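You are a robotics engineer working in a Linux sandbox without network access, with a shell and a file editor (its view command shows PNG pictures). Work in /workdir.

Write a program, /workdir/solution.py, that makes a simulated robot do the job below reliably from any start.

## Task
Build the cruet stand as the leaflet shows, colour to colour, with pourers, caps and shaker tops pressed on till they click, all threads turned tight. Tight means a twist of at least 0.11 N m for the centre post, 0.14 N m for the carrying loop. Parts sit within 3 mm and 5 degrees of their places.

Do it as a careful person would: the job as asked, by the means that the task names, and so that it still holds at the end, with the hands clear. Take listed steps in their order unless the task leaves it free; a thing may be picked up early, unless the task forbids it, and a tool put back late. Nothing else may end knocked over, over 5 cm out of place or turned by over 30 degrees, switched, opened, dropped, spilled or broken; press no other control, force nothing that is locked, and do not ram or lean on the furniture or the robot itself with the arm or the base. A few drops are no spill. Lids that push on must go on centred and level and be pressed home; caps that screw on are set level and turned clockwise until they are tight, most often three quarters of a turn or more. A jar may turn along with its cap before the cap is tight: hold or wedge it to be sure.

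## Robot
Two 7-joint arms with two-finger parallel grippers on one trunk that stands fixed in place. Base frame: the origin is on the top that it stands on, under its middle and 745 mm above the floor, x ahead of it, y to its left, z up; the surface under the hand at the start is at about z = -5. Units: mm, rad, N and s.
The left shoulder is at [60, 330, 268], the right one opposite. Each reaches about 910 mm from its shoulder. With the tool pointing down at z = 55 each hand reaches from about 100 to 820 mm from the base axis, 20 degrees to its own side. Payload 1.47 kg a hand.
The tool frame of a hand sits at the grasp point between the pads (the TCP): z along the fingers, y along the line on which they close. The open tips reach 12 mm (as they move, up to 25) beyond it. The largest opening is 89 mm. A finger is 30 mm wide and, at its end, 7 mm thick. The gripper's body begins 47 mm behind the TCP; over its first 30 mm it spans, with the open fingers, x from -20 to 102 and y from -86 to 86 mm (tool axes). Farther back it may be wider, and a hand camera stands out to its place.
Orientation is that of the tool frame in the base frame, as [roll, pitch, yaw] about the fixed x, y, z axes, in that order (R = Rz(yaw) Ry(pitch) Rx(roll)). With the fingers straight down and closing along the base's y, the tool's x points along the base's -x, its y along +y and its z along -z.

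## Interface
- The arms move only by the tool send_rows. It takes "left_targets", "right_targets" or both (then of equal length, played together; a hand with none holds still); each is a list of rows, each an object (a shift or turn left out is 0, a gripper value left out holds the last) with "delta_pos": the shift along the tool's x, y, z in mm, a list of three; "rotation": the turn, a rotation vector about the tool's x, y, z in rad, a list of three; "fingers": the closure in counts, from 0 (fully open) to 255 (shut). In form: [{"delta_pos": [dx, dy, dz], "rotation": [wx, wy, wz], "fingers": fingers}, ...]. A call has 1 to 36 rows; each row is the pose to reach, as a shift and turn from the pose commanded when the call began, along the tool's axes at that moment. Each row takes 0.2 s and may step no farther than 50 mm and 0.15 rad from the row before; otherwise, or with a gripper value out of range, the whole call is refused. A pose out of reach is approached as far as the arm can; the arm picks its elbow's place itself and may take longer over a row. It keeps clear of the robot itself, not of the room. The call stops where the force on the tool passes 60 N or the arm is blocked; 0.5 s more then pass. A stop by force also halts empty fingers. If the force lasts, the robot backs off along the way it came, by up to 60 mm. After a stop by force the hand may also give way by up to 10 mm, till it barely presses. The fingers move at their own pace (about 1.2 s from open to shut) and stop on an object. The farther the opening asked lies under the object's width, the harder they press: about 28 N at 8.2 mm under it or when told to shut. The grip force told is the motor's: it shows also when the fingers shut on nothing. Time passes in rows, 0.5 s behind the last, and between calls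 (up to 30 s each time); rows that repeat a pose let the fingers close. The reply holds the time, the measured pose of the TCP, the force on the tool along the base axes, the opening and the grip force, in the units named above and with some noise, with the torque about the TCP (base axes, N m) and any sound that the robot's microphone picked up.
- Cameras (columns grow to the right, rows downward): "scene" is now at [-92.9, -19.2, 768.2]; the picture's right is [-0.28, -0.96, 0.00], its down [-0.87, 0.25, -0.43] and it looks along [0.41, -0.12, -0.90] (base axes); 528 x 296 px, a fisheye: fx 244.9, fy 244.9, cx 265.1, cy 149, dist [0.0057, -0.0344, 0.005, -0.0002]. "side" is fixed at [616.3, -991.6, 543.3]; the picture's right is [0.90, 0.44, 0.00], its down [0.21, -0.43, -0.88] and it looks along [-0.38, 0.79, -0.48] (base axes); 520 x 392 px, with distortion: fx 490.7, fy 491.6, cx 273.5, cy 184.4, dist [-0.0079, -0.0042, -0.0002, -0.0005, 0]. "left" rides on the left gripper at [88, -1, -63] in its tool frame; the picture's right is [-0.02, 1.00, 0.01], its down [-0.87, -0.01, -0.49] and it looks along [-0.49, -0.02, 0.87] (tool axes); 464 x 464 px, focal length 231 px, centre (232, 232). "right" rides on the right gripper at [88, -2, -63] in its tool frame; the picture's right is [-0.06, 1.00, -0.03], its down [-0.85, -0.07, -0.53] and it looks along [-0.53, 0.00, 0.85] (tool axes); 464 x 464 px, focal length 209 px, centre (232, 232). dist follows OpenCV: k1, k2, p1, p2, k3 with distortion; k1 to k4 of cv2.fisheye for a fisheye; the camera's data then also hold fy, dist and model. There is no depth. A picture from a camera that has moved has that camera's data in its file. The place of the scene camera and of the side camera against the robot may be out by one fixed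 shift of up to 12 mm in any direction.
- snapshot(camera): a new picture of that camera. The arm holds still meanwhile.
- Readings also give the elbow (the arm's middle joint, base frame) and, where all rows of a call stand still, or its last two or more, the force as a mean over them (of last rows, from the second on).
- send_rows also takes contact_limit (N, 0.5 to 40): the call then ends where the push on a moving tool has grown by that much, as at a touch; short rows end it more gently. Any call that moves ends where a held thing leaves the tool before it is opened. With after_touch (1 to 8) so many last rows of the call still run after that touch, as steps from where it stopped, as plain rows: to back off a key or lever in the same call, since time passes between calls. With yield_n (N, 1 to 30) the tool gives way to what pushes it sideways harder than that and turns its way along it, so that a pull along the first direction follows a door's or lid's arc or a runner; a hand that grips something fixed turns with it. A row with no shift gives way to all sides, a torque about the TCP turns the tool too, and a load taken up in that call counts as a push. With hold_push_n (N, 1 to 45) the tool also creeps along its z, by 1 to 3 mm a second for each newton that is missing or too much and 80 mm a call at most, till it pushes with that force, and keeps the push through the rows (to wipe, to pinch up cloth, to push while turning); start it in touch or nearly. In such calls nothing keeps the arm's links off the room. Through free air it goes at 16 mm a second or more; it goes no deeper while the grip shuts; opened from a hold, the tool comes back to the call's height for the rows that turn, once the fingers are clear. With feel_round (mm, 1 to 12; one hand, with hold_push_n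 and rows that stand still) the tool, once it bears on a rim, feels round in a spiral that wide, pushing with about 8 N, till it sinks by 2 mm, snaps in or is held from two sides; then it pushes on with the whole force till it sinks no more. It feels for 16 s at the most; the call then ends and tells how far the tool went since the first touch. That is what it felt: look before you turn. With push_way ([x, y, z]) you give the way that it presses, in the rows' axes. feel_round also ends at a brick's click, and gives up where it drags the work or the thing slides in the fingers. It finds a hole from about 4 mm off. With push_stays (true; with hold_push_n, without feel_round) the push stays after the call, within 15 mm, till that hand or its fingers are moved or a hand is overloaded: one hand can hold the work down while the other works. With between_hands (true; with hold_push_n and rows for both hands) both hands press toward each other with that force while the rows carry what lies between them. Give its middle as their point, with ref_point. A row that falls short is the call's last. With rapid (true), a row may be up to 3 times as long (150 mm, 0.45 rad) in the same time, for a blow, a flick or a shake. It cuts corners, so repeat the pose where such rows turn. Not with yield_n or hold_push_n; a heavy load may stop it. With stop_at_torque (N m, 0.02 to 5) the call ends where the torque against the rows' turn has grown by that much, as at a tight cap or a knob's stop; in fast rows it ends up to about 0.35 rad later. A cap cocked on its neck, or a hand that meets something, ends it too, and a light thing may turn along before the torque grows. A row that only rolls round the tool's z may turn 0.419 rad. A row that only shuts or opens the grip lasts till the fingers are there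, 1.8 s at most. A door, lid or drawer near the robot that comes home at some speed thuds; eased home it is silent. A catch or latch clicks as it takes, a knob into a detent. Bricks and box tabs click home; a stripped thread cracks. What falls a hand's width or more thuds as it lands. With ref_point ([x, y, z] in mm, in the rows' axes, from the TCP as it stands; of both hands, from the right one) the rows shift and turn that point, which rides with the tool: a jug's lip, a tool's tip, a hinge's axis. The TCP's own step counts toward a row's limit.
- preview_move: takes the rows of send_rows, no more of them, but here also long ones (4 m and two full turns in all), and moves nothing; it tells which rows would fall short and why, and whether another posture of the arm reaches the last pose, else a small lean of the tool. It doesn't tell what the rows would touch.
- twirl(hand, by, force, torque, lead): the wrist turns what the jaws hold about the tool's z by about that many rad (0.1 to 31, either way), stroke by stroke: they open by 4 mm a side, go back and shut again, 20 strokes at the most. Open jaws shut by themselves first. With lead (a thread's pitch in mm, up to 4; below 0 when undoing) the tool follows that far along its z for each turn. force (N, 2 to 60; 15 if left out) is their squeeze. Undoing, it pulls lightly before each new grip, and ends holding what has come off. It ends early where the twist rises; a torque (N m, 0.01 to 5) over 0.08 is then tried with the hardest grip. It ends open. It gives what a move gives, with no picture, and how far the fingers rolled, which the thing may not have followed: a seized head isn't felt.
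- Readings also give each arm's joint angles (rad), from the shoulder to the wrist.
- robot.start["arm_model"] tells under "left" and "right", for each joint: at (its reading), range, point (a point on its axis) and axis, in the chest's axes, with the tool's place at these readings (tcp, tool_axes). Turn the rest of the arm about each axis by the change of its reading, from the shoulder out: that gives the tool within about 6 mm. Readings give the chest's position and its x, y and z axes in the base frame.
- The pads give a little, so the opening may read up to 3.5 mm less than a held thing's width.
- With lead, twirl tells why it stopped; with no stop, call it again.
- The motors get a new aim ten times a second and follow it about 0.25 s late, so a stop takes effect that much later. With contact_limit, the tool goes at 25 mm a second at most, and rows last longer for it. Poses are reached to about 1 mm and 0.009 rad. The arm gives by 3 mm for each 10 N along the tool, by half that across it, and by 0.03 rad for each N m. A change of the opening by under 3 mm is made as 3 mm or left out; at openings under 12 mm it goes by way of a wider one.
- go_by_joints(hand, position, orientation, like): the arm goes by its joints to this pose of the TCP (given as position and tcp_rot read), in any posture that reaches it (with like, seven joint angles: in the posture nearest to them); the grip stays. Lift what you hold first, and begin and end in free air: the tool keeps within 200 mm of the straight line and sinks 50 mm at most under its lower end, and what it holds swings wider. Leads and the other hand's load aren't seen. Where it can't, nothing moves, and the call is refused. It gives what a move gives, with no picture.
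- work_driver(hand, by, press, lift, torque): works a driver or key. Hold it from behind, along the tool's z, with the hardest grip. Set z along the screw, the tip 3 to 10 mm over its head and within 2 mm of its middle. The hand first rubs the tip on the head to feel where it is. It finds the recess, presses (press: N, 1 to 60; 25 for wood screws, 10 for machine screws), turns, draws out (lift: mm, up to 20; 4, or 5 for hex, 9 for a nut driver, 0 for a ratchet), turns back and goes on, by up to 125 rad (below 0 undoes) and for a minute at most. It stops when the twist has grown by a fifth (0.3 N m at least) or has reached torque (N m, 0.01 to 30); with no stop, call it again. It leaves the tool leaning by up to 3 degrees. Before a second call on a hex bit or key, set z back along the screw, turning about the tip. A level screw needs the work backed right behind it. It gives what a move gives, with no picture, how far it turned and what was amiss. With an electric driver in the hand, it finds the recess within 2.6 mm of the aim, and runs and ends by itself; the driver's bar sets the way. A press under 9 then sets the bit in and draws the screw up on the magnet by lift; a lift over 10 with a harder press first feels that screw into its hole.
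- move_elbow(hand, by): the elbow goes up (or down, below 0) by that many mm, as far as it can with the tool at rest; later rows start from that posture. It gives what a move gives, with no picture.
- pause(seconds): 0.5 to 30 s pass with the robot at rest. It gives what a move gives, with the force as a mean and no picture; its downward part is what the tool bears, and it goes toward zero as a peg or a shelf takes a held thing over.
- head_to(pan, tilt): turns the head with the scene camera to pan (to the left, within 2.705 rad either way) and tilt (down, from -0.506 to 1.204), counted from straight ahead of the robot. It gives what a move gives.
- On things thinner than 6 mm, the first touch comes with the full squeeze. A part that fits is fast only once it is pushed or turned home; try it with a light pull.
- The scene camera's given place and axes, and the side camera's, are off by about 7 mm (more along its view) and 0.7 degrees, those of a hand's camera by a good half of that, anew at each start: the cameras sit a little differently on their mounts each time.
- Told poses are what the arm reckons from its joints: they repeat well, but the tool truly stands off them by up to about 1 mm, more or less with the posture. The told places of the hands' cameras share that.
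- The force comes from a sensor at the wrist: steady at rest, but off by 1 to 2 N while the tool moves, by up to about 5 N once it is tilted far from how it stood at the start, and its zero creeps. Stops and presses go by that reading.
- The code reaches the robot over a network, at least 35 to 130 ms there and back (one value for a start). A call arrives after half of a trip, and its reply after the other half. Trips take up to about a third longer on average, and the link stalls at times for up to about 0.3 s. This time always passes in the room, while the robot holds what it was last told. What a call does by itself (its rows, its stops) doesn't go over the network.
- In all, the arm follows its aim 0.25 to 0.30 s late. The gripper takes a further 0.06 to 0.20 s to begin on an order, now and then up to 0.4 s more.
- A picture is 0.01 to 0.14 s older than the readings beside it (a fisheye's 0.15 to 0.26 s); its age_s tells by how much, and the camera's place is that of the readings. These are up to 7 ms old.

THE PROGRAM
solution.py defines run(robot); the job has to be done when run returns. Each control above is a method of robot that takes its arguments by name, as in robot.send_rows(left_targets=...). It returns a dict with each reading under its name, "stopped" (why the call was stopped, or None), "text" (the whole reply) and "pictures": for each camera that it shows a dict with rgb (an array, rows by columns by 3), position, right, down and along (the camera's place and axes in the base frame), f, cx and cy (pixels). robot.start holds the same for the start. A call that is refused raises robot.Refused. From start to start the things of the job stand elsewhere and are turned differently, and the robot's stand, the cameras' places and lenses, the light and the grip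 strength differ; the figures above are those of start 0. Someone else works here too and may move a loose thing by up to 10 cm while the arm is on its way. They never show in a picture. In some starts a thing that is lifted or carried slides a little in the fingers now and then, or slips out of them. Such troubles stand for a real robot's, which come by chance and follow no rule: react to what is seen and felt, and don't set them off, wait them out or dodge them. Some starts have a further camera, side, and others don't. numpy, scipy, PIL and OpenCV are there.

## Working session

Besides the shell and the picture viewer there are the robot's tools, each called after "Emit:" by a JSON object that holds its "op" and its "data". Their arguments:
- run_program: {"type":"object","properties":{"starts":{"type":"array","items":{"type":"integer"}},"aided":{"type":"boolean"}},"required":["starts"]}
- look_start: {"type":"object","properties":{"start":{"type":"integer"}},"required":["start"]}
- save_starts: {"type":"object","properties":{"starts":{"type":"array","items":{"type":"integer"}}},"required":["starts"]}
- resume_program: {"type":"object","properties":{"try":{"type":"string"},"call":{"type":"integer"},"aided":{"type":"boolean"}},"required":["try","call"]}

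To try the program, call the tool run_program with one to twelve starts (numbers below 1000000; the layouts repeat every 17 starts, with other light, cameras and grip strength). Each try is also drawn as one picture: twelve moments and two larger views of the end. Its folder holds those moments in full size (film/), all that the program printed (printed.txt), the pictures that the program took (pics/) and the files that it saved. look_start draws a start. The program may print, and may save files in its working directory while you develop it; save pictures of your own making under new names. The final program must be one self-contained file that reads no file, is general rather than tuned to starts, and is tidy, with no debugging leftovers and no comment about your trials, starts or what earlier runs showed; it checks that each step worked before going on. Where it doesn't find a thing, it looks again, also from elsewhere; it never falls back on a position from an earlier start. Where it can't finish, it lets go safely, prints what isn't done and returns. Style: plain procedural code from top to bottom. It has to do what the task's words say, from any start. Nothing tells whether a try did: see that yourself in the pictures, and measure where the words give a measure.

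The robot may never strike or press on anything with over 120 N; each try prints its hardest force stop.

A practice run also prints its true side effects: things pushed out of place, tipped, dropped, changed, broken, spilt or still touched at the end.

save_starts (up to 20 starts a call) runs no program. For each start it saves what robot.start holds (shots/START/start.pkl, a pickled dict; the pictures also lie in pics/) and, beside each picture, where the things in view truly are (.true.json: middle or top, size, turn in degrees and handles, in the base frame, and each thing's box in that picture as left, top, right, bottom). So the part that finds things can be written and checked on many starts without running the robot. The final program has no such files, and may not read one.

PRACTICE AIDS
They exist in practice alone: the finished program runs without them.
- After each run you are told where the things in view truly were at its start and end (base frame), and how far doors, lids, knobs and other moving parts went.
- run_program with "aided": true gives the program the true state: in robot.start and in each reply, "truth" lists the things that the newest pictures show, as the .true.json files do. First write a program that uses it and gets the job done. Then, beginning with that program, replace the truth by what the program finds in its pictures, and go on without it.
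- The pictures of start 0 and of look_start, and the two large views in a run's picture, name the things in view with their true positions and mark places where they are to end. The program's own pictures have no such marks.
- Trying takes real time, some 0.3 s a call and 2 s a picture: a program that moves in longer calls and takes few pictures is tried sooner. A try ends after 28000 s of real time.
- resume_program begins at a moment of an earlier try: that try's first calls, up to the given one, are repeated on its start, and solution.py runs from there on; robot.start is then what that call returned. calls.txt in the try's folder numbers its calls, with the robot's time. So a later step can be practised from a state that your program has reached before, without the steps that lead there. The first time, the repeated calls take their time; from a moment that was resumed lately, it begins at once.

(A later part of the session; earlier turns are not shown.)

```bash
cd /workdir && ls dev && wc -l dev/p*.py solution.py
```

```text
bases.pkl
build.sh
c1.py
c2.py
c3.py
c4.py
c5.py
c6.py
c7.py
c8.py
c9.py
devlog.py
devres.py
ds.py
e1.py
e10.py
e11.py
e12.py
e13.py
e14.py
e15.py
e2.py
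e3.py
e4.py
e5.py
e6.py
e7.py
e8.py
e9.py
ed.py
explib.py
g1.py
g2.py
g3.py
g4.py
g5.py
h1.py
h10.py
h2.py
h3.py
h4.py
h5.py
h6.py
h7.py
h8.py
h9.py
kin.py
lg
lq
ls1
mont.py
off.py
ov.py
p1_head.py
p2_arm.py
p3_eye.py
p4_shape.py
p5_parts.py
p6_survey.py
p7_grip.py
p8_job.py
p9_run.py
r1.py
r2.py
s1.py
s2.py
s3.py
s4.py
s5.py
t1.py
t2.py
t3.py
truth.py
v1.py
vis.py
    44 dev/p1_head.py
   369 dev/p2_arm.py
    77 dev/p3_eye.py
   111 dev/p4_shape.py
   251 dev/p5_parts.py
   203 dev/p6_survey.py
   324 dev/p7_grip.py
   257 dev/p8_job.py
    82 dev/p9_run.py
  1748 solution.py
  3466 total
```

```bash
cd /workdir/dev && cat build.sh && cat p1_head.py devlog.py p2_arm.py
```

```text
#!/bin/bash
# build.sh [last part]: concatenates the parts into ../solution.py
cd /workdir/dev
cat p1_head.py devlog.py p[2-8]_*.py > ../solution.py
printf '\n\n' >> ../solution.py
cat ${1:-p9_run.py} >> ../solution.py
python -m pyflakes ../solution.py 2>/dev/null || python -m py_compile ../solution.py
"""Builds the cruet stand in the leaflet's order.

The hand cameras find the parts and are calibrated on the wells of the base. Each part is measured
from close by, taken with a grip that also suits its place, set there by touch, and then checked.
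Lengths are in mm, angles in rad and forces in N; places are in the robot's base frame.
"""
from functools import lru_cache

import cv2
import numpy as np
from scipy.sparse.csgraph import dijkstra
from scipy.spatial.transform import Rotation as Rot

HANDS = ('left', 'right')
UP = np.array([0.0, 0.0, 1.0])

# All that is known in this run: the robot, its last readings, the parts and what stands around.
W = {}


def unit(v):
    v = np.asarray(v, float)
    return v / (np.linalg.norm(v, axis=-1, keepdims=True) + 1e-12)


def turn(axis, angle):
    return Rot.from_rotvec(unit(axis) * angle).as_matrix()


def heading(angle):
    return np.array([np.cos(angle), np.sin(angle), 0.0])


def bearing(v):
    return np.arctan2(v[1], v[0])


def wrap(angle):
    return (angle + np.pi) % (2 * np.pi) - np.pi


def tool_axes(yaw, tilt=0.0):
    """Fingers down and the camera on the side of yaw; a tilt over 0 raises the camera's side."""
    return turn(UP, yaw) @ turn([0, 1, 0], -tilt) @ np.diag([1.0, -1.0, -1.0])


import time as _time, sys as _sys, pickle as _pickle, copy as _copy  # DEV
np.set_printoptions(suppress=True, linewidth=250, precision=2)  # DEV
_LOG = {'n': 0, 't0': _time.time()}  # DEV


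def log(*a):  # DEV
    if 'f' not in _LOG:  # DEV
        _LOG['f'] = open('log.txt', 'w')  # DEV
    a = [round(float(x), 2) if isinstance(x, (float, np.floating)) else x for x in a]  # DEV
    print('[%.1f %d]' % (W.get('reply', {}).get('t', 0), _time.time() - _LOG['t0']), *a, file=_LOG['f'], flush=True)  # DEV


def log_reply(hand, r, aim):  # DEV
    skip = ('t:', 'left_', 'right_', 'chest', 'head ', 'stops so far', 'left joints allow', 'right joints allow')  # DEV
    p, R = tool_pose(hand)  # DEV
    log('   .', hand, p, 'e', None if aim is None else p - aim[0], 'F', force(hand), 'T', np.array(r[hand + '_wrist_torque']), 'w', opening(hand), r[hand + '_grip_force'], *[l for l in r['text'].split('\n') if not l.startswith(skip)])  # DEV


def keep(view, picture, truth=None):  # DEV
    _LOG['n'] += 1  # DEV
    view['n'] = _LOG['n']  # DEV
    state = {k: W[k] for k in W if k not in ('robot', 'reply', 'arm', 'views')}  # DEV
    state['reply'] = {k: v for k, v in W['reply'].items() if k not in ('pictures', 'text', 'arm_model')}  # DEV
    with open('views.pkl', 'ab') as f:  # DEV
        _pickle.dump(dict(hand=view['hand'], picture={k: v for k, v in picture.items() if k != 'rgb'}, state=state, truth=truth), f)  # DEV
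    log('   snap', _LOG['n'], view['hand'])  # DEV


# ---------------------------------------------------------------- kinematics

def load_arms(start):
    chest = np.array(start['chest position'], float)
    for hand in HANDS:
        model = start['arm_model'][hand]
        axis = unit(model['axis'])
        W['arm'][hand] = dict(
            at=np.array(model['at']), low=np.array(model['range'])[:, 0], high=np.array(model['range'])[:, 1],
            point=np.array(model['point']) + chest, axis=axis, cross=[np.cross(np.eye(3), a) for a in axis],
            tcp=np.array(model['tcp']) + chest, axes=Rot.from_matrix(np.array(model['tool_axes']).T).as_matrix())


def forward(hand, q):
    """For rows of joint angles: the TCP, the tool's axes, and a point and the axis of each joint."""
    arm, q = W['arm'][hand], np.atleast_2d(q)
    R, shift = np.tile(np.eye(3), (len(q), 1, 1)), np.zeros((len(q), 3))
    points, axes = np.zeros((len(q), 7, 3)), np.zeros((len(q), 7, 3))
    for j in range(7):
        points[:, j] = R @ arm['point'][j] + shift
        axes[:, j] = R @ arm['axis'][j]
        K, angle = arm['cross'][j], (q[:, j] - arm['at'][j])[:, None, None]
        R = R @ (np.eye(3) + np.sin(angle) * K + (1 - np.cos(angle)) * (K @ K))
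        shift = points[:, j] - R @ arm['point'][j]
    return R @ arm['tcp'] + shift, R @ arm['axes'], points, axes


EASY_POSTURE = np.array([0, -0.2, 0, 2.1, 0, 1.2, 0])
EASY_WEIGHT = np.array([0.3, 0.6, 0.7, 0.3, 0.45, 0.35, 0.15])


def inverse(hand, p, R, q, steps, relax=0):
    """Joint angles near q for tool poses. The first `relax` steps also draw toward an easy posture."""
    arm, q = W['arm'][hand], np.atleast_2d(q).copy()
    for step in range(steps):
        tcp, axes, points, joint_axes = forward(hand, q)
        error = np.hstack([(p - tcp) / 250, Rot.from_matrix(R @ axes.transpose(0, 2, 1)).as_rotvec()])
        J = np.concatenate([np.cross(joint_axes, tcp[:, None] - points) / 250, joint_axes], 2)
        pull = np.zeros_like(q)
        if step < relax:
            pull = 0.5 * (np.clip(q, arm['low'] + 0.4, arm['high'] - 0.4) - q) + 0.15 * EASY_WEIGHT ** 2 * (EASY_POSTURE - q)
        rest = error - np.einsum('njk,nj->nk', J, pull)
        dq = pull + (J @ np.linalg.solve(J.transpose(0, 2, 1) @ J + 1e-3 * np.eye(6), rest[:, :, None]))[:, :, 0]
        q += dq / np.maximum(1, np.abs(dq).max(1) / 0.6)[:, None]
        if relax:
            q[:, ::2] = wrap(q[:, ::2])
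    return q, (np.linalg.norm(error, axis=1) < 4e-3) & (joint_room(hand, q) > 0.04)


def joint_room(hand, q):
    arm = W['arm'][hand]
    return np.minimum(q - arm['low'], arm['high'] - q).min(-1)


# ---------------------------------------------------------------- clearance

def tip_reach(width):
    """How far the finger tips stand beyond the TCP at an opening."""
    return np.sqrt(55.0 ** 2 - (width / 2 - 9.0) ** 2) - 30.0


def hand_balls(width):
    """Balls (x, y, z, radius) that fill the hand, in its tool frame; those of the fingers come first."""
    tip, balls = tip_reach(width), []
    for side in (-1, 1):
        balls += [(x, side * (width / 2 + 3.5), tip - z, 3.5) for x in (-12, -4, 4, 12) for z in (3, 12, 23, 35)]
        balls += [(x, side * (width / 2 + 9), tip - z, 5) for x in (-5, 5) for z in (18, 32)]
    for side in (-1, 1):
        balls += [(0, side * (width / 2 + 12), tip - 47, 14), (0, side * (width / 2 + 26), tip - 61, 13),
                  (0, side * (56 + 0.25 * width), -33 - 0.38 * width, 13)]
    for z in (-56, -74, -94, -116, -138):
        back, front = -12 + 0.16 * (z + 56), 21 - 0.08 * (z + 56)
        balls += [(x, y, z, 12) for x in (back, front) for y in (-43, -26, -9, 9, 26, 43)]
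        balls += [(4, y, z, 12) for y in ((-43, -26, -9, 9, 26, 43) if z == -56 else (-43, 43))]
    balls += [(x, y, z, 9) for x in (-51, -38) for y in (-16, 0, 16) for z in (-88, -101, -114)]
    balls += [(93, 0, -79, 27), (72, 0, -97, 12), (52, 0, -111, 12), (0, 45, -165, 14), (0, -45, -165, 14)]
    balls += [(0, 0, z, 46) for z in (-165, -200, -235, -268)]
    return np.array(balls, float)


FINGER_BALLS = 40


def arm_balls(points, axes):
    """Balls round the links from the shoulder to the wrist, for rows of joint points and axes."""
    shoulder, upper, elbow, wrist = points[:, 1], points[:, 2], points[:, 3], points[:, 5]
    middles = [shoulder, (shoulder + upper) / 2, (upper + elbow) / 2, elbow + 95 * axes[:, 3]]
    middles += [elbow + t * (wrist - elbow) for t in (0.25, 0.5, 0.75, 1.0)]
    return np.stack(middles, 1), np.array([95.0, 85, 105, 55, 100, 85, 70, 68])


def block(middle, half, radius=0.0, axes=np.eye(3)):
    """An obstacle: a box whose edges along its z are rounded by radius, so also a cylinder."""
    return dict(middle=np.array(middle, float), half=np.array(half, float), radius=radius, axes=axes)


def block_distance(b, X):
    d = np.abs((X - b['middle']) @ b['axes']) - b['half']
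    x, y, z = d[..., 0], d[..., 1], d[..., 2]
    flat = np.hypot(np.maximum(x, 0), np.maximum(y, 0)) + np.minimum(np.maximum(x, y), 0) - b['radius']
    return np.hypot(np.maximum(flat, 0), np.maximum(z, 0)) + np.minimum(np.maximum(flat, z), 0)


def gaps(X, radii, blocks):
    """The free space round each ball, up to 40 mm."""
    gap = np.full(X.shape[:-1], 40.0)
    middle = X.mean(-2)
    extent = (np.linalg.norm(X - middle[:, None], axis=-1) + radii).max(-1)
    for b in blocks:
        near = block_distance(b, middle) < extent + 40
        if near.any():
            gap[near] = np.minimum(gap[near], block_distance(b, X[near]) - radii)
    return gap


def tool_gaps(p, R, balls, blocks):
    return gaps(balls[:, :3] @ R.transpose(0, 2, 1) + p[:, None], balls[:, 3], blocks)


def robot_blocks():
    blocks = [block([0, 0, 30], [0, 0, 45], 56), block([0, 0, 105], [78, 26, 22]), block([-35, 0, 450], [45, 0, 380], 30)]
    for hand in HANDS:
        x, y, z = W['arm'][hand]['point'][0]
        blocks += [block([x, y, z / 2], [0, 0, z / 2], 56), block([x, y, 0], [0, 0, 12], 65)]
    return blocks


def foot_gaps(hand, p, R):
    """The robot doesn't let a hand, counted as fully open, into a zone round its arm's foot: the free space toward that."""
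    balls = hand_balls(89)[[0, 12, 20, 32, 41, 42, 44, 45, -9]]
    X = balls[:, :3] @ R.transpose(0, 2, 1) + p[:, None] - W['arm'][hand]['point'][0] * [1, 1, 0]
    return (np.minimum(np.linalg.norm(X - 60 * UP, axis=2) - 86, np.hypot(X[..., 0], X[..., 1]) - 66) - balls[:, 3]).min(1)


def posture_gaps(hand, q, blocks, other_q):
    """The least free space of an arm's links, and of its hand toward the robot's own arms."""
    tcp, axes, *pivots = forward(hand, q)
    links, radii = arm_balls(*pivots)
    gap = gaps(links[:, 2:], radii[2:], blocks).min(1)
    spine = np.array([[0, 0, 0], [0, 0, -90], [90, 0, -80], [0, 0, -170], [0, 0, -260.0]])
    spine_radii = np.array([45.0, 68, 25, 48, 48])
    own = np.concatenate([links, spine @ axes.transpose(0, 2, 1) + tcp[:, None]], 1)
    radii = np.r_[radii, spine_radii]
    gap = np.minimum(gap, (np.linalg.norm(own[:, 7:] - own[:, :1], axis=2) - radii[7:] - 80).min(1))
    tcp, axes, *pivots = forward(other_hand(hand), other_q)
    other = np.vstack([arm_balls(*pivots)[0][0], spine @ axes[0].T + tcp])
    between = np.linalg.norm(own[:, :, None] - other, axis=3) - np.r_[radii[:-5], spine_radii + 20][:, None] - radii
    return np.minimum(gap, between.min((1, 2)))


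# ---------------------------------------------------------------- moving

def other_hand(hand):
    return HANDS[1 - HANDS.index(hand)]


def joints(hand):
    return np.array(W['reply'][hand + '_joint angles'], float)


def opening(hand):
    return W['reply'][hand + '_width']


def force(hand):
    return np.array(W['reply'][hand + '_contact_force'], float)


def tool_pose(hand):
    reply = W['reply']
    return np.array(reply[hand + '_position'], float), Rot.from_euler('xyz', reply[hand + '_tcp_rot']).as_matrix()


def take_reply(hand, reply, aim):
    """Keeps the readings, and the pose that the next rows count from."""
    W['reply'] = reply
    W['clicked'] |= any(line.startswith('heard') and ('snap' in line or 'click' in line) for line in reply['text'].split('\n'))
    p, R = tool_pose(hand)
    astray = aim is None or reply['stopped'] or np.linalg.norm(p - aim[0]) > 2.2 + 0.5 * np.linalg.norm(force(hand))
    W['aim'][hand] = (p, R) if astray else aim
    log_reply(hand, reply, aim)  # DEV
    return reply


def rows_along(hand, poses, step, swing=0.14):
    """Rows that lead through the poses in straight lines."""
    p0, R0 = W['aim'][hand]
    rows, (p1, R1) = [], (p0, R0)
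    for p, R in poses:
        w = Rot.from_matrix(R1.T @ R).as_rotvec()
        count = int(max(1, np.ceil(np.linalg.norm(p - p1) / step), np.ceil(np.linalg.norm(w) / swing)))
        for t in np.arange(1, count + 1) / count:
            rotation = Rot.from_matrix(R0.T @ R1) * Rot.from_rotvec(t * w)
            rows.append(dict(delta_pos=(R0.T @ (p1 + t * (p - p1) - p0)).tolist(), rotation=rotation.as_rotvec().tolist()))
        p1, R1 = p, R
    return rows


def slide(hand, p, R=None, step=40.0, swing=0.14, **options):
    """Moves the tool in a straight line."""
    R = W['aim'][hand][1] if R is None else R
    step = max(step, np.linalg.norm(p - W['aim'][hand][0]) / 35)
    rows = rows_along(hand, [(p, R)], step, swing)
    return take_reply(hand, W['robot'].send_rows(**{hand + '_targets': rows}, **options), (np.array(p), R))


def feel_to(hand, p, R, limit, step=5.0):
    """Moves the tool in a straight line till it bears on something. Gives how far it stays short."""
    way, short = unit(p - W['aim'][hand][0]), np.inf
    for _ in range(6):
        stopped = slide(hand, p, R, step, contact_limit=limit)['stopped']
        before, short = short, (p - tool_pose(hand)[0]) @ way
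        if not stopped or before - short < 1:
            break
    return short


def set_opening(hand, width):
    if abs(opening(hand) - width) < 1.5:
        return
    counts = int(np.clip(round(255 * (1 - width / 89.0)), 0, 255))
    take_reply(hand, W['robot'].send_rows(**{hand + '_targets': [dict(fingers=counts)]}), W['aim'][hand])


def clearance(hand, q, balls, blocks):
    """The free space of an arm and its hand in each of some postures."""
    tcp, axes = forward(hand, q)[:2]
    gap = np.minimum(tool_gaps(tcp, axes, balls, blocks).min(1), 15 + posture_gaps(hand, q, blocks, joints(other_hand(hand))))
    return np.where(foot_gaps(hand, tcp, axes) < -2, -40, gap)


def leg_cost(hand, q0, q1, balls, blocks, first, last):
    """What a straight way in the joints costs beyond its time. On a route's first and last leg, a gap may open from a narrow end."""
    q = np.linspace(q0, q1, int(np.abs(q1 - q0).max() / 0.04) + 4)
    gap, opened = clearance(hand, q, balls, blocks), 2.0 * np.arange(len(q)) - 4
    least = np.where(first & (gap > gap[0] + opened) | last & (gap > gap[-1] + opened[::-1]), 40, gap).min()
    tcp = forward(hand, q)[0]
    # A part is carried low where that can be done.
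    height = np.maximum(tcp[:, 2] - (200 if hand in W['held'] else 460), 0).sum()
    return np.inf if least < 5 else 0.4 * max(22 - least, 0) + 3e-4 * height + 0.002 * np.linalg.norm(np.diff(tcp, axis=0), axis=1).sum()


def raised(hand, q):
    """Postures with the tool higher up or drawn back, as far as the arm can follow."""
    tcp, axes = forward(hand, q)[:2]
    found = []
    for way, steps in ((UP, (70, 140, 210)), (-axes[0, :, 2], (50, 110))):
        via = q
        for step in steps:
            via, ok = inverse(hand, tcp + step * way, axes, via, 8)
            if not ok[0] or tcp[0, 2] + step > 470:
                break
            found.append(via[0])
    return found


def midway(hand, q0, q1):
    """Postures between two others, with the tool at several heights on an arc round the arm's foot."""
    foot, found = W['arm'][hand]['point'][0] * [1, 1, 0], []
    ends = forward(hand, np.array([q0, q1]))[0] - foot
    for t in (0.3, 0.5, 0.7):
        seed = q0 + t * (q1 - q0)
        axes = forward(hand, seed)[1][0]
        radius = max(np.hypot(ends[:, 0], ends[:, 1]) @ [1 - t, t], 290)
        place = foot + radius * heading(np.clip(bearing(ends.T) @ [1 - t, t], -1.1, 1.1))
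        upright = Rot.align_vectors([-UP], [axes[:, 2]])[0].as_matrix() @ axes
        places = place + np.tile([180, 260, 380], 2)[:, None] * UP
        q, ok = inverse(hand, places, np.repeat([axes, upright], 3, 0), np.tile(seed, (6, 1)), 14)
        found += list(q[ok])
    return found


def swing_to(hand, q):
    """One straight way in the joints, in pieces short enough for the robot to take it as it is."""
    way = np.linspace(joints(hand), q, 21)
    tcp, axes = forward(hand, way)[:2]
    bulge = np.linalg.norm(tcp - np.linspace(tcp[0], tcp[-1], 21), axis=1).max()
    tips_load = hand in W['held'] and (axes[:, 2] @ axes[0, 2]).min() < np.cos(0.65)
    if bulge > 150 or tips_load or tcp[:, 2].min() < min(tcp[0, 2], tcp[-1, 2]) - 35:
        return swing_to(hand, way[10]) and swing_to(hand, q)
    try:
        reply = W['robot'].go_by_joints(hand=hand, position=tcp[-1].tolist(), like=q.tolist(),
                                        orientation=Rot.from_matrix(axes[-1]).as_euler('xyz').tolist())
    except W['robot'].Refused:
        log('refused', hand, q, joints(hand), _sys.exc_info()[1])  # DEV
        return False
    W['trail'][hand] = [way[0]] + W['trail'][hand][:5]
    return not take_reply(hand, reply, (tcp[-1], axes[-1]))['stopped']


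def travel(hand, q):
    """Takes the arm to a posture on the cheapest route that keeps it, and what it holds, clear of all else."""
    blocks, q0 = obstacles(), joints(hand)
    balls = np.vstack([hand_balls(opening(hand)), held_balls(hand)])
    rest = np.r_[W['park'][hand][:6], (q0[6] + q[6]) / 2]
    vias = np.array(raised(hand, q0) + raised(hand, q) + midway(hand, q0, q) + W['trail'][hand] + [rest])
    nodes = np.vstack([q0, q, vias[clearance(hand, vias, balls, blocks) > 5]])
    time = np.abs(nodes[:, None] - nodes).max(2) + 0.7
    extra = np.full(time.shape, np.nan)
    for _ in range(120):
        # A leg is only checked once it lies on the best route so far.
        before, route = dijkstra(time + np.where(np.isnan(extra), 1.5, extra), indices=0, return_predecessors=True)[1], [1]
        while before[route[0]] >= 0:
            route.insert(0, before[route[0]])
        if route[0] != 0:
            break
        unchecked = [(a, b) for a, b in zip(route, route[1:]) if np.isnan(extra[a, b])]
        if not unchecked:
            return all(swing_to(hand, nodes[k]) for k in route[1:])
        a, b = unchecked[0] if unchecked[-1][1] != 1 else unchecked[-1]
        extra[a, b] = extra[b, a] = leg_cost(hand, nodes[a], nodes[b], balls, blocks, a == 0, b == 1)
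    log('no route', hand, q0, q)  # DEV
    return False


def choose_parks(y):
    """Postures in which the hands wait, high up and out of the way of work at y."""
    for hand in HANDS:
        x, side, _ = W['arm'][hand]['point'][0]
        place = np.array([x, side, 450]) + 280 * heading(np.clip(y / 300, -0.6, 0.6) * (y * side > 0))
        W['park'][hand] = inverse(hand, place, tool_axes(0), EASY_POSTURE, 30, relax=20)[0][0]


def park(hand):
    q = np.r_[W['park'][hand][:6], np.clip(joints(hand)[6], -2, 2)]
    return np.abs(joints(hand) - q)[:6].max() < 0.05 or travel(hand, q)


def find_postures(hand, p, R, blocks, coming_from):
    """For paths of tool poses (paths x poses): the best joint angles at the first pose, and their cost.

    The cost is infinite where the arm can't follow a path."""
    count, length = p.shape[:2]
    wrist = p[:, -1] - 247 * R[:, -1, :, 2] - W['arm'][hand]['point'][0]
    toward = np.arctan2(wrist[:, 1], wrist[:, 0]) * W['arm'][hand]['axis'][0, 2]
    seeds = np.array([[0, -0.2, 0, 2.1, 0, 1.2, 0], [0.8, -0.5, -0.8, 2.4, -0.6, 1.2, 0], [-0.8, -0.5, 0.8, 2.4, 0.6, 1.2, 0],
                      [0, 0.2, 0, 2.1, 2.0, 0.6, -2], [0, 0.2, 0, 2.1, -2.0, 0.6, 2]])
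    index = np.repeat(np.arange(count), len(seeds))
    q = np.tile(seeds, (count, 1))
    q[:, 0] += toward[index]
    q, ok = inverse(hand, p[index, -1], R[index, -1], q, 24, relax=19)
    cost = np.zeros(len(q))
    for k in range(length - 1, -1, -1):
        q, index, cost = q[ok], index[ok], cost[ok]
        if not len(q):
            return np.zeros((count, 7)), np.full(count, np.inf)
        before = q
        q, ok = inverse(hand, p[index, k], R[index, k], q, 6)
        gap = posture_gaps(hand, q, blocks, W['park'][other_hand(hand)])
        ok &= (gap > 0) & (foot_gaps(hand, p[index, k], R[index, k]) > 0) & (np.abs(q - before)[:, :6].max(1) < 0.7)
        strain = (((q - EASY_POSTURE) * EASY_WEIGHT) ** 2).sum(1) + 12 * np.maximum(0.3 - joint_room(hand, q), 0)
        cost = np.maximum(cost, strain + 0.06 * (40 - gap) + 8 * np.maximum(0.7 - q[:, 3], 0) + 20 * np.maximum(q[:, 3] - 2.85, 0))
    cost = np.where(ok, cost + 0.3 * (np.abs(q - coming_from) * [1, 1, 1, 1, 2, 2, 1]).max(1), np.inf)
    best_q, best = np.zeros((count, 7)), np.full(count, np.inf)
    order = np.argsort(-cost)
    best_q[index[order]], best[index[order]] = q[order], cost[order]
    return best_q, best


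def begin(robot):
    W.clear()
    W.update(robot=robot, reply=robot.start, arm={}, aim={}, park={}, held={}, parts={}, mounted=[], done=[], fixtures=[], missed=[], clicked=False,
             mount={hand: np.zeros(6) for hand in HANDS}, trail={hand: [] for hand in HANDS})
    load_arms(robot.start)
    for hand in HANDS:
        W['aim'][hand] = tool_pose(hand)
    choose_parks(0)
```

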